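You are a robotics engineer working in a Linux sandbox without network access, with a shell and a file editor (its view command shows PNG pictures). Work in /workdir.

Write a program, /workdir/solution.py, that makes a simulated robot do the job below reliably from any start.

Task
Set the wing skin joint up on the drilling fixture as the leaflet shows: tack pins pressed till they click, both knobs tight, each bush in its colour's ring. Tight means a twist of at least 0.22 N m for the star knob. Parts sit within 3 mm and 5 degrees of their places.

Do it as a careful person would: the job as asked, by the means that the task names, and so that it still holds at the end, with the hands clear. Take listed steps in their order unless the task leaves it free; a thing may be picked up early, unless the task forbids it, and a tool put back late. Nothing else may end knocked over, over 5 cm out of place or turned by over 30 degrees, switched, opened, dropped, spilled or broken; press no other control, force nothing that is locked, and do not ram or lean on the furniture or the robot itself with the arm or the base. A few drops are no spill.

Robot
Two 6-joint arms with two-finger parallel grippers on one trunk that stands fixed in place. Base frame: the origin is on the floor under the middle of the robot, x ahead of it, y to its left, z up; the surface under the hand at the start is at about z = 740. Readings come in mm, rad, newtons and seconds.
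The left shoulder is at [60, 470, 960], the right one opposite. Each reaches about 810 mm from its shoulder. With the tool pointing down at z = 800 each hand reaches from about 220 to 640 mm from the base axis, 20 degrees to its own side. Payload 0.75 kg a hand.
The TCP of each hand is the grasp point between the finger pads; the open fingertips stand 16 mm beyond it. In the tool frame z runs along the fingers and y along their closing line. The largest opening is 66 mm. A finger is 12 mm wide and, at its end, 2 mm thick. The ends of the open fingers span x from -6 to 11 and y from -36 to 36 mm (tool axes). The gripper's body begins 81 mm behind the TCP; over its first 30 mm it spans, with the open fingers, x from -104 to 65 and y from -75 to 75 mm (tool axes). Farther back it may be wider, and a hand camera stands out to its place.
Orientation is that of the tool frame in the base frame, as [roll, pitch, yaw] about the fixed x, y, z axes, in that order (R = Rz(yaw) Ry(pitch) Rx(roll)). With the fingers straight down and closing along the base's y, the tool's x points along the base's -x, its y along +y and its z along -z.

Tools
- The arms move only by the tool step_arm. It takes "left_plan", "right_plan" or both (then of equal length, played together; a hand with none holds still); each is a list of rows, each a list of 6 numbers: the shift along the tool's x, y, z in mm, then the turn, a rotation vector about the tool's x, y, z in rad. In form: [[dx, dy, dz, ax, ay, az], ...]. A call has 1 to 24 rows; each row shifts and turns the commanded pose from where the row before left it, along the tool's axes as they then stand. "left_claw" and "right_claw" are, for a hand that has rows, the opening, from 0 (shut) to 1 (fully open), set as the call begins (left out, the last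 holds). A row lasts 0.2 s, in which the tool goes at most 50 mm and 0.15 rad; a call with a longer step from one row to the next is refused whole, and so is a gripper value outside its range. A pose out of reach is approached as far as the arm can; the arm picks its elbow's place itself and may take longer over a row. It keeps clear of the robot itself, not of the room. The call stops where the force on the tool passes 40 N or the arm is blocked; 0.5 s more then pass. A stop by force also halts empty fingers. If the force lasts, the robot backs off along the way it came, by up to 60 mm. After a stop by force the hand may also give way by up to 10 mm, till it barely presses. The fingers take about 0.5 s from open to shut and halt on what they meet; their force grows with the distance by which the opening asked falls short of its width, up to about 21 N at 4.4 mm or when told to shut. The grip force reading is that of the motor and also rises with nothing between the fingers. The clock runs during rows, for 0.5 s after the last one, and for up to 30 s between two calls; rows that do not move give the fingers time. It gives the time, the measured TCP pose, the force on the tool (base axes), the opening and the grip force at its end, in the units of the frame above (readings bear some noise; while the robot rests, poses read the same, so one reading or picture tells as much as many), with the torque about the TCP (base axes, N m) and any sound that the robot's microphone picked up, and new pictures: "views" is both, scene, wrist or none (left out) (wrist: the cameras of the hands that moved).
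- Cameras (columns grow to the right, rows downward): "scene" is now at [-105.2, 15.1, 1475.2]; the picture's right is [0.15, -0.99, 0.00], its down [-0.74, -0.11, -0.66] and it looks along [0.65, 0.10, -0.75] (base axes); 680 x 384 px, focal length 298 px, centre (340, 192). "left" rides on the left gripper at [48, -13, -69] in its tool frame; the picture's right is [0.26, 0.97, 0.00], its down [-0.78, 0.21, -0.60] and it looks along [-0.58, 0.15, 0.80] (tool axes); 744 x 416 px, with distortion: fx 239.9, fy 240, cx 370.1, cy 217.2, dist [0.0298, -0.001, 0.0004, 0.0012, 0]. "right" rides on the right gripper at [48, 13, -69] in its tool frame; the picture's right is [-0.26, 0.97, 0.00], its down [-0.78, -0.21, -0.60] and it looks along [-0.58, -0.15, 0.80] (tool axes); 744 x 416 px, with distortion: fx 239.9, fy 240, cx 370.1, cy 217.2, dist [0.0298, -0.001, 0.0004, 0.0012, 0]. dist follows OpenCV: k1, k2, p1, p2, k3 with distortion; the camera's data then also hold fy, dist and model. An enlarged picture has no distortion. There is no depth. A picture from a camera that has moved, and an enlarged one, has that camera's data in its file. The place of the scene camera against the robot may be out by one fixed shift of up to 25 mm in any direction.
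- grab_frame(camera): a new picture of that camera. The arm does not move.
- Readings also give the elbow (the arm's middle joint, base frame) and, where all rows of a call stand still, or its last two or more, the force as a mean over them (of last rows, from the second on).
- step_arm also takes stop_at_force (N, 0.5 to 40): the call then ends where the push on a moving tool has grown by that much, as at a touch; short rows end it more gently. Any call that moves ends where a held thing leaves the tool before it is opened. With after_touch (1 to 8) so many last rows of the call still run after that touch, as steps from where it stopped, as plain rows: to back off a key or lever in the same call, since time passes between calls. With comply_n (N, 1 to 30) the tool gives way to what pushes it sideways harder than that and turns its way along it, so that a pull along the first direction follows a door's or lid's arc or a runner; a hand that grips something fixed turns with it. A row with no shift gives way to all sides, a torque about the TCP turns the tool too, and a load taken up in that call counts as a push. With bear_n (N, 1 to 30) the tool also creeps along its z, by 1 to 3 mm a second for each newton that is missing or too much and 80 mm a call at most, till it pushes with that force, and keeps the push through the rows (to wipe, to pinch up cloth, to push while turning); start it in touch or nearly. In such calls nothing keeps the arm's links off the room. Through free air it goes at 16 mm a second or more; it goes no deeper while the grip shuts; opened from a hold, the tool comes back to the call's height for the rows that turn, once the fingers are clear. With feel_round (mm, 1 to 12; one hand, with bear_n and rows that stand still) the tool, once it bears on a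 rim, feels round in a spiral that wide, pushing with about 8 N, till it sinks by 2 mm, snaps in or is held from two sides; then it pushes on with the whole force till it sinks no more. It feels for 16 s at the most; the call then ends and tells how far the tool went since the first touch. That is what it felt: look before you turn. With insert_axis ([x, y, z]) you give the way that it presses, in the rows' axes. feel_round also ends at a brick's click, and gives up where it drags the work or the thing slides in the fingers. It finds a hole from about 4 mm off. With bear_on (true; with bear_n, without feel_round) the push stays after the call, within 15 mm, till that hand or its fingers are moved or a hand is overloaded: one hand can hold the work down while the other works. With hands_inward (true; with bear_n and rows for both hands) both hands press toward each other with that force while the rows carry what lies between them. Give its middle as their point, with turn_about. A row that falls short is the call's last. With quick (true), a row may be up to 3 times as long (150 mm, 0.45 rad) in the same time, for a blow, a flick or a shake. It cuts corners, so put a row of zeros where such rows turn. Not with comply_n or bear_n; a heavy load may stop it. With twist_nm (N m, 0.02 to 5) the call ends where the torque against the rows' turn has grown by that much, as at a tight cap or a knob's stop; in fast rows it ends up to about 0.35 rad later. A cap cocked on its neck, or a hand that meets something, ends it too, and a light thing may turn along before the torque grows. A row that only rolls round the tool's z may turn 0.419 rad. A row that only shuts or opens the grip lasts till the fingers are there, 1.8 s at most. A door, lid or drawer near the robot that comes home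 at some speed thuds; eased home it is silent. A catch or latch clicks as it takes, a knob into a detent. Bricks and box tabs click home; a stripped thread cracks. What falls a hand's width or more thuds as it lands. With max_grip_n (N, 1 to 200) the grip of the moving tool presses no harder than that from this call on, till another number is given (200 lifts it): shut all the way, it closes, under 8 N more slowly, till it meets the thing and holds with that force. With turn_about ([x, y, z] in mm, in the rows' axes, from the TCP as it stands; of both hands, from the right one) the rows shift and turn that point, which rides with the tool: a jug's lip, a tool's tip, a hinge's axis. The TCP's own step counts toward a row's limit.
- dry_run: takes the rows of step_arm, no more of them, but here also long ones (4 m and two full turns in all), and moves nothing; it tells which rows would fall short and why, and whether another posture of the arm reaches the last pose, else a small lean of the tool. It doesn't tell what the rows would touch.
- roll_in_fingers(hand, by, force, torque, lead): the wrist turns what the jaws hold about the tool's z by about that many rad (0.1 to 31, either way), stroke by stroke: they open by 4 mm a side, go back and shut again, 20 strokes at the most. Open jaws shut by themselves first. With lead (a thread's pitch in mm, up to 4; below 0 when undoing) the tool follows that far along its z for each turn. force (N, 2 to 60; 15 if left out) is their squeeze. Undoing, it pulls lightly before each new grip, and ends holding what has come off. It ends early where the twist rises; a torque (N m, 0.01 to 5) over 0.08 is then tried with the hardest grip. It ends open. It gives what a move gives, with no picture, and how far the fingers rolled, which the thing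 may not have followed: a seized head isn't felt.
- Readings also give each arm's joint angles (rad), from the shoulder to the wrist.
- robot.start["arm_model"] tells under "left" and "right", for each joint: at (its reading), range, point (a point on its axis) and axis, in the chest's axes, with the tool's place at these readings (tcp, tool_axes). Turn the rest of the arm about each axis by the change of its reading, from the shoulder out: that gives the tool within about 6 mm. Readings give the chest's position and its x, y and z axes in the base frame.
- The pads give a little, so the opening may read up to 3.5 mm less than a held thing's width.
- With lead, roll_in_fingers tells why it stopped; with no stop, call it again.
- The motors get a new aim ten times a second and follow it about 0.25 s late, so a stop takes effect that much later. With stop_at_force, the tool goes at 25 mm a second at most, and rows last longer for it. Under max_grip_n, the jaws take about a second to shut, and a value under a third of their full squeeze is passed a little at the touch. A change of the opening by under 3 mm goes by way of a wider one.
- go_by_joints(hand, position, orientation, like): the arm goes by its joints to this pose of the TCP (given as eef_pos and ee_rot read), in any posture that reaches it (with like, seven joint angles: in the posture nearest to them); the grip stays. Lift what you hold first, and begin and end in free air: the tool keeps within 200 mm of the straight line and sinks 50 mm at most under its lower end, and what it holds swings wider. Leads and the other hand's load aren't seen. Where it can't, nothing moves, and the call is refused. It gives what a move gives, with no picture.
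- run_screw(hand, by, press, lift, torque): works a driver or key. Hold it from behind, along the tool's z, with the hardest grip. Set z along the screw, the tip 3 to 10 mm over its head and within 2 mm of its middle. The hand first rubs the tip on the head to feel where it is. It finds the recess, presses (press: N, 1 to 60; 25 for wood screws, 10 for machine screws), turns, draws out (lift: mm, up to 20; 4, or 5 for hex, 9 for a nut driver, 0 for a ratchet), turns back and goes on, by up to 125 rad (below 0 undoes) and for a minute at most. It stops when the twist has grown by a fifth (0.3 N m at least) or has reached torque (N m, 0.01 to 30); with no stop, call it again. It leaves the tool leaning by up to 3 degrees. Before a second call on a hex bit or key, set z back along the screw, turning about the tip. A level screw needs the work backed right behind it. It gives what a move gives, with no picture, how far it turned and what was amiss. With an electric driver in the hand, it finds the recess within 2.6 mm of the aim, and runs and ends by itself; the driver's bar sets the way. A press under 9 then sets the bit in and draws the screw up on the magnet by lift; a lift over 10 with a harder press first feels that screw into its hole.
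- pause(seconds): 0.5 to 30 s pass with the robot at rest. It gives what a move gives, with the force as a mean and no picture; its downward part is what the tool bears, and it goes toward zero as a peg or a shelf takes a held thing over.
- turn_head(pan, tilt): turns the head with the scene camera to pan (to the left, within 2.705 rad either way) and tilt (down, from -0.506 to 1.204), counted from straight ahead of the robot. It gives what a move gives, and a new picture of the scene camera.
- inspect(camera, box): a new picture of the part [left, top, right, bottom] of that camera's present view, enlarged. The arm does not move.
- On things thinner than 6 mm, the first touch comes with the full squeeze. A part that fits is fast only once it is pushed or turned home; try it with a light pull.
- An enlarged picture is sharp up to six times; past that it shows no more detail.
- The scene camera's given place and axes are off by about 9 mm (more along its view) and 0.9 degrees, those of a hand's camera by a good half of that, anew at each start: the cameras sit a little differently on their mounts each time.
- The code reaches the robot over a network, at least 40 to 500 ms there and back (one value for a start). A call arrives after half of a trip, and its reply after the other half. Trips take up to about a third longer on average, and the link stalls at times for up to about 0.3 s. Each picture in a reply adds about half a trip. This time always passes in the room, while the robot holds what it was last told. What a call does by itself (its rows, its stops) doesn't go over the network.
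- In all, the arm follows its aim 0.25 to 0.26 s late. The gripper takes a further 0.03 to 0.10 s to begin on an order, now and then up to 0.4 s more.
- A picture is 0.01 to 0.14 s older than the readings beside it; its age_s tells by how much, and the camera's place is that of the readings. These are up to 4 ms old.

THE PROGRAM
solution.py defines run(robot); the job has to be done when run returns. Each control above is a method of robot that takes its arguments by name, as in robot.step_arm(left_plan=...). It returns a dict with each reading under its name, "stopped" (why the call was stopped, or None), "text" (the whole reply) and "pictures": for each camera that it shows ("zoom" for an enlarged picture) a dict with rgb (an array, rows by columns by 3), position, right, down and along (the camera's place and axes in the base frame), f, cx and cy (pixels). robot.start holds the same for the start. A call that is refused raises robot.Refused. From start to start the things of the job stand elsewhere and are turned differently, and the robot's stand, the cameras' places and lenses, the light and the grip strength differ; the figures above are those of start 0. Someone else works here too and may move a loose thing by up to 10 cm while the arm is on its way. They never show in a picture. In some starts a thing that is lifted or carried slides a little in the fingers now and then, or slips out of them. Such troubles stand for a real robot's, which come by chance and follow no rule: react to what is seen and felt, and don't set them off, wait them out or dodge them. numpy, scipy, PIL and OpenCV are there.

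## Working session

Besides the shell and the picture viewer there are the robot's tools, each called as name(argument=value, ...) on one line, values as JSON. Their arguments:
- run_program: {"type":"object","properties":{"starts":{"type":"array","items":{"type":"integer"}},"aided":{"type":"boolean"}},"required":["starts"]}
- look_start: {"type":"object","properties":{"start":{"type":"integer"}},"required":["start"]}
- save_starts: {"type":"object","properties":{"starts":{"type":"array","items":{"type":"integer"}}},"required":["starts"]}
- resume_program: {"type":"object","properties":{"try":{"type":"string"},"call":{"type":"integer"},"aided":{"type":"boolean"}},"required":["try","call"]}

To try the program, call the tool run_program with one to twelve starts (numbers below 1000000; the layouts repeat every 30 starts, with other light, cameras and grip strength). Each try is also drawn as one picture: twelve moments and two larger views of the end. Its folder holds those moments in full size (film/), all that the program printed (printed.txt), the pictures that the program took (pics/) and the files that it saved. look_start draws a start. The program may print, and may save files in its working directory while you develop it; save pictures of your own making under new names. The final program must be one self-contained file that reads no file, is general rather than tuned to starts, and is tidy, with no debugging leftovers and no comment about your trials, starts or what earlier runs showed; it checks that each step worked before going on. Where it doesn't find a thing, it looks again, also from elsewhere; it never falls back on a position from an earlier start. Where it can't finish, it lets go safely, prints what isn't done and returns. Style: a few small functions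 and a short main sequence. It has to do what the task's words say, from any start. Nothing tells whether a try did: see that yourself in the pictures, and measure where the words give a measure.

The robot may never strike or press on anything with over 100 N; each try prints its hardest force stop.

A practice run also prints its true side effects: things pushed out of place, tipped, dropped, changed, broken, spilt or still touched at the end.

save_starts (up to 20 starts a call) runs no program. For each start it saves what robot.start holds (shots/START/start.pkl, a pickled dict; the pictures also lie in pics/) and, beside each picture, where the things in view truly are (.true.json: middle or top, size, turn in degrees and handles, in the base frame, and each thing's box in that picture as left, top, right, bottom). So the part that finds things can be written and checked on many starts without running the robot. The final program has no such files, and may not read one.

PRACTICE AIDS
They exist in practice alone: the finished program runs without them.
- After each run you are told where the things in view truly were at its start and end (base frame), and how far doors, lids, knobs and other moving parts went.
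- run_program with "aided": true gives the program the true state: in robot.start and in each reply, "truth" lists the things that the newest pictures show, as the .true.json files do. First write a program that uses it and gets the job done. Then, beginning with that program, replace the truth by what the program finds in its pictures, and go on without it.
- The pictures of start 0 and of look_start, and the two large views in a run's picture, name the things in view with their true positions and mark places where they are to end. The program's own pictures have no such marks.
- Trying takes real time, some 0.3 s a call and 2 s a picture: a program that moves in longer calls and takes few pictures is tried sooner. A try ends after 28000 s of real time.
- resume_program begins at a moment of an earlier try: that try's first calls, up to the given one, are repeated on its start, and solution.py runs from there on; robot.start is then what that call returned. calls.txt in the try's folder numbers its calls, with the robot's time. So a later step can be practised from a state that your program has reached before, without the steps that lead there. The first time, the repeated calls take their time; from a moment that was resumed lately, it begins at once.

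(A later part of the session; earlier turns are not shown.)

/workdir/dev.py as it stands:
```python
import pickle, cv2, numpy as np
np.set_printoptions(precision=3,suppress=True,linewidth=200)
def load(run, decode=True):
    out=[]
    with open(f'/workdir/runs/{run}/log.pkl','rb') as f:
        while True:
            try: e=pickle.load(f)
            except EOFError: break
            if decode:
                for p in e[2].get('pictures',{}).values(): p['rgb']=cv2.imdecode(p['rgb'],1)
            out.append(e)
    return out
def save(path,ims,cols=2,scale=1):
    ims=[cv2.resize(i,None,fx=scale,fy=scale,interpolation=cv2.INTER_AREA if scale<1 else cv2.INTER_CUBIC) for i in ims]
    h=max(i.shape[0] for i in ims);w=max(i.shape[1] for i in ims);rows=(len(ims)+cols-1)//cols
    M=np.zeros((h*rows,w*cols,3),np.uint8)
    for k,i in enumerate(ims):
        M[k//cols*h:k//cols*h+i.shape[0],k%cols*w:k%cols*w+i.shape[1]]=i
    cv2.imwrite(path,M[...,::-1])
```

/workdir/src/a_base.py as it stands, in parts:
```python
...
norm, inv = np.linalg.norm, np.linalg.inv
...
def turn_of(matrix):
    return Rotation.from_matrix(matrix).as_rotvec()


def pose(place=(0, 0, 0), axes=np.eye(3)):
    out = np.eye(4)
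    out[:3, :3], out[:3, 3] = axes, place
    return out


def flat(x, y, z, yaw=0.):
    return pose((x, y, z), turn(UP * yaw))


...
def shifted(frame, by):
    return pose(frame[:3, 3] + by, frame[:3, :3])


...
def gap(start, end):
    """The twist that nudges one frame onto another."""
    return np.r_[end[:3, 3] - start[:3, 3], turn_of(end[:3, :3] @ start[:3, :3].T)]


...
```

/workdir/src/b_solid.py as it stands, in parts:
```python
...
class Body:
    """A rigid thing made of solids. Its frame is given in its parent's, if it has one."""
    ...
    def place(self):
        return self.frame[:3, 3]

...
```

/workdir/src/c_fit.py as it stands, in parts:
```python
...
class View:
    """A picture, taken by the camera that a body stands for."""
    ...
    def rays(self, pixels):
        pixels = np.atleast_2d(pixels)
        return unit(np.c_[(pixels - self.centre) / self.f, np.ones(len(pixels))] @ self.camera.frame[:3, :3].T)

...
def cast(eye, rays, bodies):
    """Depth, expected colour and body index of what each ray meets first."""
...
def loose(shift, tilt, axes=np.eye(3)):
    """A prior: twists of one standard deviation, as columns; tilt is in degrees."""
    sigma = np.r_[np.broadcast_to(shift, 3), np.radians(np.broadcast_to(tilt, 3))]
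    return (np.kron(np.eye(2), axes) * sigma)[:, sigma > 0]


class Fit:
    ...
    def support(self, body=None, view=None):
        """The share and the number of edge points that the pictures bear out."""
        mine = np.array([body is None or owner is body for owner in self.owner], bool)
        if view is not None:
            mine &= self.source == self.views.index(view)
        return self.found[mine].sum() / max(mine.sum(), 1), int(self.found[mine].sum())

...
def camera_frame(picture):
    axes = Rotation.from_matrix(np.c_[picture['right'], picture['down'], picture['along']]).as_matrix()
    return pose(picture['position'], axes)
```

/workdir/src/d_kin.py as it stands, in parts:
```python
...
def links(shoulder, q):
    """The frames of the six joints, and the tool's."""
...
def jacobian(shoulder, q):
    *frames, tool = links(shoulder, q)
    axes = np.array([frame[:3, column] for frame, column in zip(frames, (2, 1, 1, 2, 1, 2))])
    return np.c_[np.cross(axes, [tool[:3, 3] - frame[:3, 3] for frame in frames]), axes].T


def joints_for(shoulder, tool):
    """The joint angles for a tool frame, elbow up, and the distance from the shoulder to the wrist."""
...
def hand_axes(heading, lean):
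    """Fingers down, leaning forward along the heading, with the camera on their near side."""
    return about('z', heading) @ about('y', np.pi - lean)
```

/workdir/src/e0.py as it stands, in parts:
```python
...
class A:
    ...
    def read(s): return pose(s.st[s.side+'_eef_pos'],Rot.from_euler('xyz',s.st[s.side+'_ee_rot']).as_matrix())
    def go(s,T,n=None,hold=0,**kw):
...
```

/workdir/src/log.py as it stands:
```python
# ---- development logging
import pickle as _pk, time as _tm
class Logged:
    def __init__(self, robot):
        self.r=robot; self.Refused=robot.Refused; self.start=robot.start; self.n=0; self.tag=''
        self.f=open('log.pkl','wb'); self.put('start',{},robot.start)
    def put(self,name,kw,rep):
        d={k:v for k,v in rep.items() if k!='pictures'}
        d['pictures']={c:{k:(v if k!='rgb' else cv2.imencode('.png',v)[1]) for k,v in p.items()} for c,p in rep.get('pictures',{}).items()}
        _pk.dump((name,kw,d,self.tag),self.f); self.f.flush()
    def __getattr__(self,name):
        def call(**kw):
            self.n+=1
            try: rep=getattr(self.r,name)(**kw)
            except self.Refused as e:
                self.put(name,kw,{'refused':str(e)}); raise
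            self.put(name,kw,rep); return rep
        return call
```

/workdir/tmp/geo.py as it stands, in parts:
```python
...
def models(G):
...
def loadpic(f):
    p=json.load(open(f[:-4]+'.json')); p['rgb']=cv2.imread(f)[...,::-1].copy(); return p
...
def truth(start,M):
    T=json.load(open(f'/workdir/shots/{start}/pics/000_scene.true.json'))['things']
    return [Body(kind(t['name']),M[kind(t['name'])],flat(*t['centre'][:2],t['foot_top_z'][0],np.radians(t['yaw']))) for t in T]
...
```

```bash
cd /workdir; head -c 1500 runs/008_start1/out.txt; python - <<'E'
from dev import *
r=pickle.load(open('runs/008_start1/res.pkl','rb'))
for m,E in r.items():
    E=np.array(E); print(m); print(' xy',np.sqrt((E[...,:2]**2).sum(2).mean(0)).round(2)); print(' z ',np.sqrt((E[...,2]**2).mean(0)).round(2)); print(' r ',1e3*np.sqrt((E[...,3:]**2).mean((0,2))).round(4))
    print(np.sqrt((E[:3,:,:2]**2).sum(2)).round(1))
E
```

```text
{'stopped': None, 'text': 'every row is in reach', 'every row is in reach': '', 'pictures': {}}
left hand would fall short: row 2 (row 2: the arm is stretched; short by 834.0 mm and 0.0 rad; no clear posture reaches the last pose from here)
left 3.5 [488.2  86.2 872.5] err [-7.2  0.  -0.1] [ 0.91  1.14 -0.36] [-8.3, 5.4, 1.6] [0.1, 0.13, -0.01]  
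left 4.3 [496.5  90.1 875.4] err [-5.4 -0.8 -0.7] [ 1.17  1.21 -0.28] [-1.6, 2.1, 1.4] [0.07, 0.09, -0.04]  
left 5.0 [494.7  90.9 876. ] err [-3.6 -3.1  0.3] [ 0.62  1.15 -0.5 ] [3.1, -3.1, 1.7] [0.11, 0.06, 0.01]  
left 5.8 [492.9  93.2 875. ] err [-3.8 -3.7 -2.5] [ 0.49  1.37 -0.72] [6.7, -4.8, -0.9] [0.01, 0.12, -0.05]  
left 6.5 [493.1  93.8 877.8] err [-3.5 -2.4 -6.3] [ 1.03  1.45 -0.89] [5.8, -4.3, -2.8] [-0.08, -0.13, 0.01]  
left 7.3 [492.8  92.5 881.6] err [ -3.1  -1.  -10.1] [ 1.4   1.75 -0.73] [10.5, -7.6, -3.5] [0.1, 0.01, -0.09]  
left 8.0 [492.4  91.1 885.4] err [ -2.8  -0.5 -10.8] [ 1.22  1.94 -0.27] [12.0, -8.8, -2.3] [0.08, 0.12, -0.01]  
left 8.8 [492.1  90.6 886.1] err [ -3.7   0.4 -11.7] [ 1.45  2.2  -0.37] [5.9, -4.4, -3.8] [-0.08, -0.01, 0.14]  
left 9.5 [493.   89.7 887. ] err [ -2.8   1.6 -10.8] [ 1.59  1.88 -0.33] [8.8, -6.1, -3.0] [-0.03, 0.11, -0.12]  
left 10.3 [492.1  88.5 886.1] err [-2.6  1.1 -8.9] [ 1.17  1.74 -0.39] [4.6, -4.3, -2.3] [0.06, -0.07, 0.07]  
left 11.0 [491.9  89.  884.2] err [-3.   1.2 -7.1] [ 0.91  1.73 -0.71] [2.4, -1.7, -2.2] [-0.03, -0.03, 0.01]  
left 11.8 [492.2  85.4 882.9] err [0
 xy [4.99 2.74 1.48 1.37 1.73 1.48 0.9  1.45 1.55 1.33]
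 z  [6.6  1.66 1.18 2.12 2.31 2.28 1.75 2.38 2.33 1.84]
 r  [19.4  4.6  4.1  4.2  5.1  4.9  3.5  3.9  4.9  3.5]
[[9.2 2.  2.9 0.6 1.3 1.5 0.6 1.3 1.5 0.5]
 [3.7 3.3 0.1 1.2 2.6 0.9 0.7 1.2 1.  1.9]
 [2.5 0.8 1.3 2.4 0.9 1.6 1.  1.  1.9 1.2]]
1
 xy [5.39 4.47 2.58 1.26 1.26 1.09 1.19 1.16 1.4  1.35]
 z  [2.87 3.33 4.59 4.22 3.2  1.98 1.27 1.1  0.91 1.23]
 r  [10.5  7.6  4.8  4.1  5.1  3.6  2.9  2.6  3.   3.7]
[[7.1 8.2 4.2 1.6 1.2 0.7 0.6 0.6 0.7 1.9]
 [7.3 5.  3.3 1.5 1.  0.7 0.8 0.8 1.  1.2]
 [7.4 5.7 3.5 1.4 0.5 0.6 1.8 2.2 2.  1.9]]
2
 xy [5.38 4.05 2.01 1.42 1.26 1.73 1.24 0.91 1.55 1.43]
 z  [4.24 3.77 3.76 2.63 2.55 2.33 1.81 1.99 2.43 1.92]
 r  [11.   6.4  4.6  4.5  4.   4.   3.8  2.9  4.1  3.8]
[[1.9 2.5 3.1 2.7 1.4 1.3 1.3 1.3 1.  0.9]
 [8.5 5.3 2.1 1.  0.5 0.9 0.3 1.2 1.2 2.3]
 [3.5 1.5 0.9 1.7 1.1 1.9 1.8 0.6 2.4 1.5]]
3
 xy [3.81 2.55 1.66 1.65 1.77 1.37 2.03 1.25 1.59 1.27]
 z  [3.14 3.93 3.21 2.31 2.62 2.15 3.31 1.69 2.46 1.38]
 r  [7.9 5.8 5.1 4.1 4.8 4.4 4.9 4.1 4.7 4.1]
[[2.7 1.3 1.5 1.7 2.2 1.8 3.7 0.1 2.3 1.1]
 [3.2 1.5 2.4 0.9 1.1 1.3 1.9 2.5 0.6 1.6]
 [3.2 0.2 1.7 1.4 0.7 1.  0.5 0.3 0.8 1. ]]
```

```bash
cd /workdir; export OMP_NUM_THREADS=1; cat > tmp/p5.py <<'E'
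import sys; sys.path.insert(0,'/workdir')
from dev import *
exec(open('/workdir/src/a_base.py').read());exec(open('/workdir/src/d_kin.py').read())
S=np.array([60,470,960.]); ims=[]
for run in ('007_start1','007_start2'):
  L=load(run,False)[2:]
  X=[];Y=[]
  for name,kw,d,tag in L:
    Tr=pose(d['left_eef_pos'],Rotation.from_euler('xyz',d['left_ee_rot']).as_matrix()); q=joints_for(S,Tr)[0]; qc=joints_for(S,tag[1])[0]
    X.append(np.r_[(qc-q)*1e3,1]); Y.append(jacobian(S,q).T@np.r_[np.array(d['left_ft_force'])/1e3,d['left_wrist_torque']])
  X,Y=np.array(X),np.array(Y); B=np.linalg.lstsq(X,Y,rcond=None)[0]
  print((B.T*1e3).round(0)); print('res',(Y-X@B).std(0),'sd',Y.std(0),'min',np.percentile(Y,2,0),'max',np.percentile(Y,98,0))
  for j in range(6):
    im=np.full((250,1500,3),255,np.uint8); cv2.line(im,(0,125),(1500,125),(200,200,200))
    for a,col in ((Y[:,j]/Y[:,j].std()*40,(255,0,0)),(-(X[:,j]-X[:,j].mean())/X[:,j].std()*40,(0,0,255))):
        cv2.polylines(im,[np.c_[np.arange(len(a))*5+10,125-a].astype(int)],False,col)
    if run=='007_start1': ims.append(im)
save('/workdir/tmp/a.png',ims,1,.8)
E
python tmp/p5.py
```

```text
[[ -40.  -25.   -7.  -10.   26.   14.  135.]
 [  -2.  -65. -124.  -10. -136.    9. -125.]
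 [ -33.  129. -152.  -56. -333.  -44.   -5.]
 [ -14.   -1.  -10.  -12.   -9.   -6.   70.]
 [ -20.  120.  -65.  -37. -196.  -35.   48.]
 [  -2.   -0.   -1.   -8.    1.   -9.   47.]]
res [0.298 0.514 1.121 0.094 0.647 0.047] sd [0.342 0.845 1.703 0.112 1.041 0.055] min [-0.682 -1.004 -3.306 -0.182 -2.372 -0.112] max [0.72  2.215 3.173 0.256 1.745 0.137]
[[  -39.    -7.    16.    -9.    28.    20.   278.]
 [   16.   -83.  -147.   -16.  -139.   -37.  -485.]
 [  -11.    30.  -248.   -40.  -344.  -112. -1605.]
 [  -14.     1.    -9.    -7.    -9.    -6.    -9.]
 [  -16.    53.  -130.   -25.  -203.   -72.  -997.]
 [   -3.     3.    -1.    -3.     0.    -6.     8.]]
res [0.328 0.533 1.119 0.109 0.642 0.045] sd [0.369 0.842 1.802 0.121 1.089 0.051] min [-0.671 -1.198 -3.389 -0.247 -2.23  -0.098] max [0.792 2.14  3.322 0.244 2.014 0.107]
```

View /workdir/tmp/a.png

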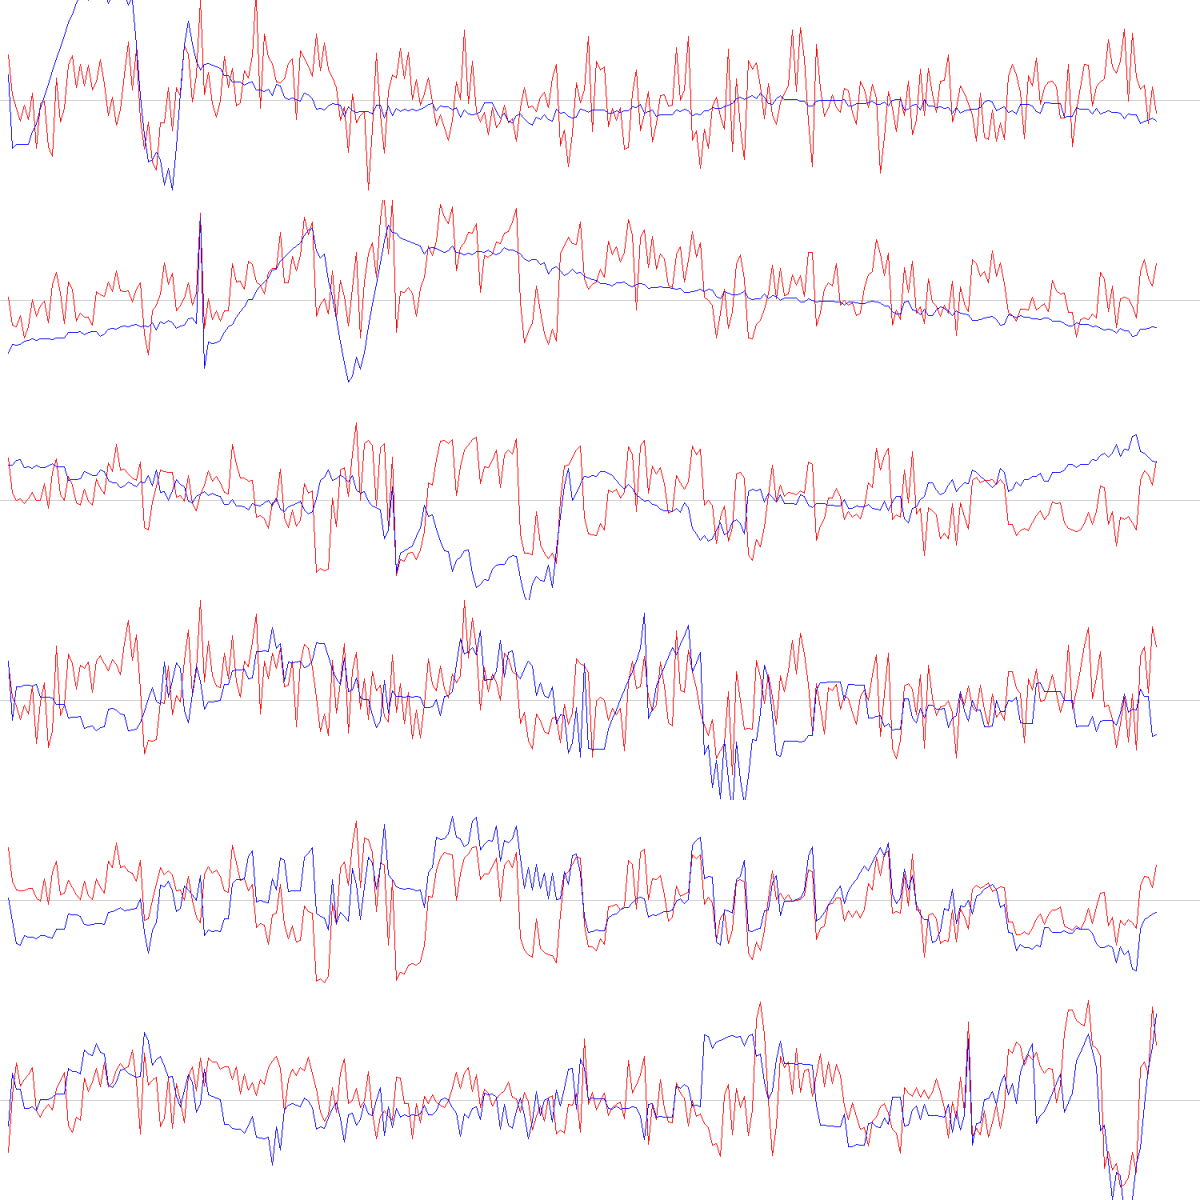

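```bash
cd /workdir; cat > src/e3.py <<'E'
def run(robot):
    import sys; sys.stdout=open('out.txt','w',buffering=1)
    robot=Logged(robot)
    L,R=A(robot,'left'),A(robot,'right')
    L.cmd[:3,:3]=hand_axes(0,0)
    S=np.array([60,470,960.])
    T=pose([470,120,870],hand_axes(-1.0,.35)); L.go(T,hold=2)
    def rows(frames,**kw):
        out=[]
        for n in frames:
            d=inv(L.cmd)@n; out.append(np.r_[d[:3,3],turn_of(d[:3,:3])].tolist()); L.cmd=n
        L.st=robot.step_arm(left_plan=out,**kw)
    def show(tag,pic=False):
        e=gap(T,L.read()); print(tag,e[:3].round(1),(e[3:]*1e3).round(0),L.st['left_ft_force'])
        if pic: robot.inspect(camera='left',box=[186,10,558,218])
    for k in range(10): rows([shifted(T,[.01,0,0]),T]); show('tiny',True)
    for k in range(10): rows([shifted(T,[.3*k,0,0])]); show('ramp',True)
    for k in range(14):
        t=shifted(T,[0,max(k-4,0)*.5,0]); rows([shifted(t,[0,0,z]) for z in (12,24,18,12,8,4,2,0)]); show(f'updown {max(k-4,0)*.5}')
    for k in range(14):
        t=shifted(T,[0,max(k-4,0)*.5,0]); q=joints_for(S,t)[0]; d=np.array([30,-45,-30,40,40,40])*1e-3
        rows([links(S,q+d*z)[-1] for z in (.5,1,.75,.5,.3,.15,.05,0)]); show(f'joints {max(k-4,0)*.5}')
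    for k in range(12):
        t=shifted(T,[0,max(k-4,0)*.5,0])
        L.st=robot.go_by_joints(hand='left',position=t[:3,3].tolist(),orientation=Rotation.from_matrix(t[:3,:3]).as_euler('xyz').tolist()); show(f'gbj {L.st["time_s"]}')
    print(L.st['text'])
E
cat src/a_base.py src/d_kin.py src/log.py src/e0.py src/e3.py > solution.py
```

```text
(no output)
```

run_program(starts=[1])

```text
start 1: the program ran to its end; ended at 91 s after 81 calls; force stops 0; side effects: none; picture: runs/009_start1/film.png
truly, at the start (base frame, mm): backing board middle [328.0, 390.0, 748.0], turned -86.0 degrees; skin panel middle [564.0, 279.0, 752.0], turned 4.0 degrees; skin panel middle [508.0, 394.0, 752.0], turned -2.0 degrees; primed splice stringer middle [337.0, 45.0, 752.0], turned -79.0 degrees; drill jig bar middle [453.0, -220.0, 746.0], turned -1.0 degrees; blue slip bush middle [635.0, -478.0, 761.0], turned 38.0 degrees; blue slip bush middle [448.0, -430.0, 761.0], turned 12.0 degrees; yellow slip bush middle [659.0, -132.0, 761.0], turned 162.0 degrees; yellow slip bush middle [693.0, -401.0, 761.0], turned 135.0 degrees; white slip bush middle [340.0, -324.0, 761.0], turned -33.0 degrees; white slip bush middle [565.0, -151.0, 761.0], turned -128.0 degrees; brass spacer middle [298.0, -372.0, 752.0], turned 50.0 degrees; brass spacer middle [296.0, -459.0, 752.0], turned -121.0 degrees; copper tack pin middle [423.0, -320.0, 784.0], turned -90.0 degrees; copper tack pin middle [423.0, -370.0, 784.0], turned -90.0 degrees; copper tack pin middle [469.0, -320.0, 784.0], turned -90.0 degrees
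truly, at the end (base frame, mm): backing board middle [328.0, 390.0, 748.0], turned -86.0 degrees; skin panel middle [564.0, 279.0, 752.0], turned 4.0 degrees; skin panel middle [508.0, 394.0, 752.0], turned -2.0 degrees; primed splice stringer middle [337.0, 45.0, 752.0], turned -79.0 degrees; drill jig bar middle [453.0, -220.0, 746.0], turned -1.0 degrees; blue slip bush middle [635.0, -478.0, 761.0], turned 38.0 degrees; blue slip bush middle [448.0, -430.0, 761.0], turned 12.0 degrees; yellow slip bush middle [659.0, -132.0, 761.0], turned 162.0 degrees; yellow slip bush middle [693.0, -401.0, 761.0], turned 135.0 degrees; white slip bush middle [340.0, -324.0, 761.0], turned -33.0 degrees; white slip bush middle [565.0, -151.0, 761.0], turned -128.0 degrees; brass spacer middle [298.0, -372.0, 752.0], turned 50.0 degrees; brass spacer middle [296.0, -459.0, 752.0], turned -121.0 degrees; copper tack pin middle [423.0, -320.0, 784.0], turned -90.0 degrees; copper tack pin middle [423.0, -370.0, 784.0], turned -90.0 degrees; copper tack pin middle [469.0, -320.0, 784.0], turned -90.0 degrees
```

```bash
cd /workdir; head -n 66 runs/009_start1/out.txt
```

```text
left 2.9 [470. 120. 870.] err [-2.4 -0.8  6.3] [ 0.68  0.54 -0.06] [2.1, -1.5, 3.6] [0.12, 0.08, 0.02]  
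tiny [-2.5 -0.7  6. ] [12.  9. -1.] [2.3, -0.5, 3.7]
tiny [-2.2 -0.7  5.7] [13. 10. -1.] [1.4, -1.2, 3.9]
tiny [-2.3 -0.6  5.5] [13. 10. -1.] [1.3, -1.7, 3.4]
tiny [-2.4 -0.5  5.2] [13. 10. -1.] [0.6, -1.0, 2.6]
tiny [-2.9 -0.2  5. ] [14. 11. -0.] [0.2, -0.6, 2.9]
tiny [-3.  -0.1  4.7] [14. 11. -0.] [0.8, -1.7, 2.5]
tiny [-3.   0.   4.5] [13. 13. -1.] [0.3, 0.0, 2.5]
tiny [-2.8 -0.1  4.3] [13. 13. -1.] [-0.6, -1.1, 3.1]
tiny [-2.9 -0.1  4.1] [15. 14. -1.] [-0.2, -0.6, 2.2]
tiny [-2.9  0.   3.9] [15. 14. -1.] [-0.3, -1.4, 2.2]
ramp [-3.   0.2  3.5] [15. 14. -1.] [-0.9, -0.5, 2.3]
ramp [-3.   0.2  3.4] [15. 14. -1.] [-4.5, 2.6, 1.3]
ramp [-3.2  0.5  2.4] [17. 15. -3.] [-7.9, 3.6, 1.2]
ramp [-3.3  0.1  2.5] [16. 16. -5.] [-2.8, 1.2, 1.9]
ramp [-3.3  0.1  2.2] [16. 16. -5.] [-5.8, 4.0, 0.6]
ramp [-3.2  0.1  2.2] [16. 16. -5.] [-6.5, 3.3, 1.2]
ramp [-3.1  0.1  2.2] [16. 16. -7.] [-4.1, 2.6, 2.9]
ramp [-2.8  0.3  1.6] [16. 16. -5.] [-8.3, 4.9, 0.5]
ramp [-2.6  0.3  1.7] [16. 16. -5.] [-7.6, 4.6, 1.3]
ramp [-2.8  0.6  0.9] [16. 18. -6.] [-8.8, 6.3, 0.1]
updown 0.0 [ 0.1 -1.2  6.7] [ 8.  7. -2.] [1.0, -2.1, 3.8]
updown 0.0 [-0.8 -0.2  6.5] [ 8.  7. -2.] [1.0, -2.2, 3.6]
updown 0.0 [-0.1 -0.5  6.7] [ 8.  7. -2.] [2.2, -2.2, 3.4]
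updown 0.0 [-1.4  0.6  3.8] [12. 12. -1.] [-2.2, 1.1, 2.0]
updown 0.0 [-0.5  0.1  5.7] [10.  8. -3.] [0.6, 0.0, 2.9]
updown 0.5 [-0.6 -0.3  6.7] [ 8.  7. -4.] [1.0, -1.4, 3.6]
updown 1.0 [-0.9  0.1  6.7] [ 8.  7. -4.] [1.1, -1.9, 4.1]
updown 1.5 [-2.   1.3  4.8] [10.  8. -2.] [0.5, -0.5, 3.5]
updown 2.0 [-1.9  1.3  5.1] [ 9.  8. -4.] [1.0, -1.4, 3.3]
updown 2.5 [-1.2  1.7  5.9] [10.  8. -4.] [0.8, -0.9, 3.4]
updown 3.0 [-2.3  2.2  5.2] [ 8.  7. -6.] [1.4, -2.1, 3.5]
updown 3.5 [-2.5  3.4  5.1] [ 8.  7. -6.] [1.9, -2.9, 3.8]
updown 4.0 [-2.8  4.1  6. ] [ 9.  8. -4.] [1.2, -2.1, 4.1]
updown 4.5 [-2.1  4.1  4.8] [ 9.  8. -4.] [1.7, -1.8, 2.8]
joints 0.0 [0.8 3.1 4.8] [10.  5. -1.] [2.4, -0.9, 4.1]
joints 0.0 [0.1 5.3 4.2] [ 7.  8. -1.] [-0.8, 1.5, 2.1]
joints 0.0 [0.4 4.3 5.8] [ 9.  8. -0.] [2.9, -0.6, 3.5]
joints 0.0 [0.7 4.4 4.9] [12.  6. -1.] [2.4, -1.0, 3.2]
joints 0.0 [1.9 3.  5.6] [ 9.  1. -2.] [2.2, -0.4, 3.3]
joints 0.5 [0.5 3.1 5.8] [11.  3.  1.] [2.2, -1.1, 3.5]
joints 1.0 [0.3 5.5 3.2] [15. 12. -2.] [-2.7, 3.9, 1.9]
joints 1.5 [0.4 3.8 4.1] [11.  7.  0.] [0.6, 0.3, 3.2]
joints 2.0 [0.9 6.6 3. ] [12.  6. -1.] [-2.1, 2.2, 1.6]
joints 2.5 [1.6 6.7 3.8] [13.  8. -5.] [-0.3, 2.0, 2.9]
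joints 3.0 [1.2 6.6 5. ] [ 9.  6. -2.] [3.0, -1.2, 3.6]
joints 3.5 [1.2 7.6 4.2] [12.  6. -1.] [0.3, -0.3, 3.1]
joints 4.0 [2.2 7.7 5.1] [14.  0. -5.] [0.4, 0.3, 2.5]
joints 4.5 [2.3 9.2 4. ] [14.  3. -4.] [0.9, -0.2, 3.8]
gbj 83.0 [ 0.2  3.3 -4.6] [13.  4. -4.] [1.5, 0.0, 3.2]
gbj 83.8 [ 0.1  3.3 -4.9] [14.  5. -2.] [1.0, 0.0, 3.7]
gbj 84.5 [ 0.   3.4 -5.1] [14.  5. -2.] [1.4, -0.6, 3.5]
gbj 85.3 [ 0.   3.5 -5.3] [13.  7. -3.] [0.0, -0.1, 3.2]
gbj 86.0 [-0.1  3.5 -5.5] [13.  7. -3.] [0.1, -0.5, 3.6]
gbj 86.8 [-0.2  3.5 -5.7] [15.  8. -3.] [0.8, 0.3, 3.1]
gbj 87.5 [-0.4  3.6 -5.6] [15.  8. -3.] [1.3, 0.2, 2.8]
gbj 88.3 [-0.7  3.7 -6.1] [15.  8. -3.] [3.7, -2.5, 2.7]
gbj 89.0 [-1.1  3.8 -6.4] [15.  8. -3.] [2.6, -2.3, 4.2]
gbj 89.8 [-1.2  4.  -7.1] [16.  8. -3.] [3.9, -2.8, 2.6]
gbj 90.5 [-1.8  4.1 -8. ] [15.  9. -3.] [3.2, -2.5, 2.3]
gbj 91.3 [-2.2  4.4 -8.5] [17. 11. -2.] [3.8, -2.9, 1.2]
time_s: 91.3
left_eef_pos: [467.8, 124.4, 861.5]
left_ee_rot: [-3.141, 0.33, 2.14]
left_ft_force: [3.8, -2.9, 1.2]
left_wrist_torque: [0.15, 0.12, 0.06]
```

```bash
cd /workdir; export OMP_NUM_THREADS=1 OPENBLAS_NUM_THREADS=1; cat > tmp/ff.py <<'E'
exec(open('/workdir/tmp/ba.py').read())
M=models(G)
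for s in [0]+list(range(11,20)):
    p=loadpic(f'/workdir/shots/{s}/pics/000_scene.png'); cam=Body('cam',[],camera_frame(p)); v=View(p,cam); B=truth(s,M)
    f=Fit([v],B,B,{cam:loose(16,.7)},3); R=[]
    for x in (450,500,550):
      for y in (-110,-60,-10,40,90,140):
        fx=Body('fixture',M['fixture'],flat(x,y,740,-np.pi/2)); g=Fit([v],[fx],B+[fx],{fx:loose((3,3,0),(0,0,1))},1); R.append((round(g.support()[0],2),fx.place[:2].round()))
    R.sort(key=lambda r:-r[0]); print(s,round(f.support()[0],2),R[:2])
E
python tmp/ff.py
```

```text
0 0.8 [(np.float64(0.94), array([500.,  40.])), (np.float64(0.51), array([446.,  40.]))]
11 0.87 [(np.float64(0.93), array([450.,  40.])), (np.float64(0.5), array([450.,  -9.]))]
12 0.83 [(np.float64(0.9), array([500.,  90.])), (np.float64(0.54), array([449.,  90.]))]
13 0.81 [(np.float64(0.89), array([501.,  90.])), (np.float64(0.55), array([ 502., -110.]))]
14 0.82 [(np.float64(0.92), array([500.,  40.])), (np.float64(0.55), array([449.,  40.]))]
15 0.76 [(np.float64(0.92), array([500.,  40.])), (np.float64(0.53), array([500., -10.]))]
16 0.75 [(np.float64(0.91), array([550., -10.])), (np.float64(0.58), array([550.,  41.]))]
17 0.85 [(np.float64(0.92), array([500.,  90.])), (np.float64(0.56), array([500.,  41.]))]
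18 0.75 [(np.float64(0.8), array([499., -10.])), (np.float64(0.53), array([549., -10.]))]
19 0.82 [(np.float64(0.9), array([501.,  40.])), (np.float64(0.54), array([445.,  39.]))]
```

```bash
cd /workdir; export OMP_NUM_THREADS=1 OPENBLAS_NUM_THREADS=1; cat > tmp/col.py <<'E'
exec(open('/workdir/tmp/ba.py').read())
M=models(G); SF=pickle.load(open('/workdir/tmp/scenefits.pkl','rb')); names=list(COLOURS); acc={}
for i,n in enumerate(names): COLOURS[n]=(i+1,1,1)
for s,(fs,cf,ff) in enumerate(SF):
    B=truth(s,M)+[Body('fixture',M['fixture'],ff)]
    pins=[b for b in B if b.kind=='pin']
    if len(pins)>=3 and abs(norm(pins[1].place-pins[0].place)-50)<3:
        yaw=np.arctan2(*(pins[2].place-pins[0].place)[1::-1]); c=(pins[0].place+pins[1].place)/2+92*np.array([np.cos(yaw),np.sin(yaw),0]); B.append(Body('block',M['block'],flat(c[0],c[1],740,yaw)))
    for f in fs:
        v=View(loadpic(f),Body('c',[],cf)); px=np.stack(np.meshgrid(np.arange(2,v.size[0]-2,2.),np.arange(2,v.size[1]-2,2.)),-1); sh=px.shape[:2]; px=px.reshape(-1,2)
        d,c,o=cast(cf[:3,3],v.rays(px),B); idx=np.rint(c[:,0]/c[:,1]).astype(int)-1; obs=v.rgb[px[:,1].astype(int),px[:,0].astype(int)].astype(float)
        w=np.median(obs[idx==0],0); obs=obs/w*[215,170,125]
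        if f==fs[0]: print(s,w)
        for k in set(idx):
            for nm,m in (('top',c[:,1]>.9),('side',c[:,1]<.9)):
                mm=cv2.erode(((idx==k)&m).reshape(sh).astype(np.uint8),np.ones((2,2),np.uint8)).ravel()>0
                if mm.sum()>5: acc.setdefault((names[k],nm),[]).append(np.median(obs[mm],0))
for k in sorted(acc): a=np.array(acc[k]); print(k,len(a),np.median(a,0).round(),np.percentile(a,5,0).round(),np.percentile(a,95,0).round())
E
python tmp/col.py; python - <<'E'
import sys; sys.path.insert(0,'/workdir')
from dev import *
save('/workdir/tmp/a.png',[cv2.imread(f'/workdir/runs/004_start{s}/pics/004_scene.png')[...,::-1] for s in (2,8)],2,1)
E
```

```text
0 [176. 142. 105.]
1 [199. 165. 127.]
2 [221. 169. 118.]
3 [167. 135. 101.]
4 [162. 126.  90.]
5 [177. 148. 110.]
6 [184. 142. 101.]
7 [208. 165. 124.]
8 [183. 145. 106.]
9 [166. 133. 100.]
10 [198. 156. 110.]
('alu', 'side') 21 [ 97.  97. 100.] [92. 92. 92.] [112. 107. 106.]
('alu', 'top') 21 [168. 166. 168.] [163. 161. 161.] [176. 174. 175.]
('blue', 'side') 20 [ 50.  66. 119.] [45. 53. 94.] [ 54.  70. 127.]
('blue', 'top') 22 [ 71. 100. 192.] [ 65.  98. 185.] [ 77. 106. 209.]
('brass', 'side') 15 [132.  79.  12.] [124.  73.  11.] [139.  82.  16.]
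('brass', 'top') 16 [159. 120.  41.] [144. 107.  33.] [186. 144.  47.]
('brown', 'side') 19 [72. 40. 21.] [56. 30. 14.] [88. 55. 34.]
('brown', 'top') 19 [145.  94.  66.] [139.  91.  64.] [152.  99.  71.]
('copper', 'side') 14 [83. 40. 14.] [74. 36. 13.] [87. 42. 17.]
('copper', 'top') 2 [152.  84.  47.] [144.  79.  46.] [160.  88.  47.]
('green', 'side') 31 [ 81. 100.  41.] [54. 65. 22.] [ 87. 106.  46.]
('green', 'top') 32 [144. 167.  86.] [134. 157.  80.] [156. 182.  96.]
('grey', 'side') 18 [62. 58. 55.] [55. 50. 48.] [71. 67. 65.]
('grey', 'top') 18 [100. 102. 106.] [ 95.  97. 101.] [104. 107. 113.]
('hole', 'top') 33 [63. 26. 24.] [43. 17. 11.] [116.  95.  70.]
('plate', 'side') 33 [49. 46. 45.] [39. 33. 28.] [76. 68. 56.]
('plate', 'top') 33 [78. 84. 96.] [69. 75. 85.] [ 82.  88. 101.]
('red', 'side') 22 [103.  32.  18.] [93. 20.  7.] [112.  42.  26.]
('red', 'top') 22 [157.  46.  33.] [151.  43.  32.] [165.  50.  36.]
('steel', 'side') 33 [54. 55. 57.] [43. 46. 51.] [100.  82.  61.]
('steel', 'top') 33 [144. 141. 137.] [129. 124. 119.] [152. 148. 142.]
('white', 'side') 21 [177. 166. 156.] [147. 137. 118.] [203. 188. 176.]
('white', 'top') 22 [261. 256. 252.] [239. 243. 241.] [269. 263. 260.]
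('wood', 'top') 33 [215. 170. 125.] [215. 170. 125.] [216. 171. 126.]
('yellow', 'side') 21 [183. 141.  22.] [154. 113.  19.] [194. 149.  26.]
('yellow', 'top') 21 [255. 213.  59.] [238. 210.  52.] [260. 217.  67.]
```

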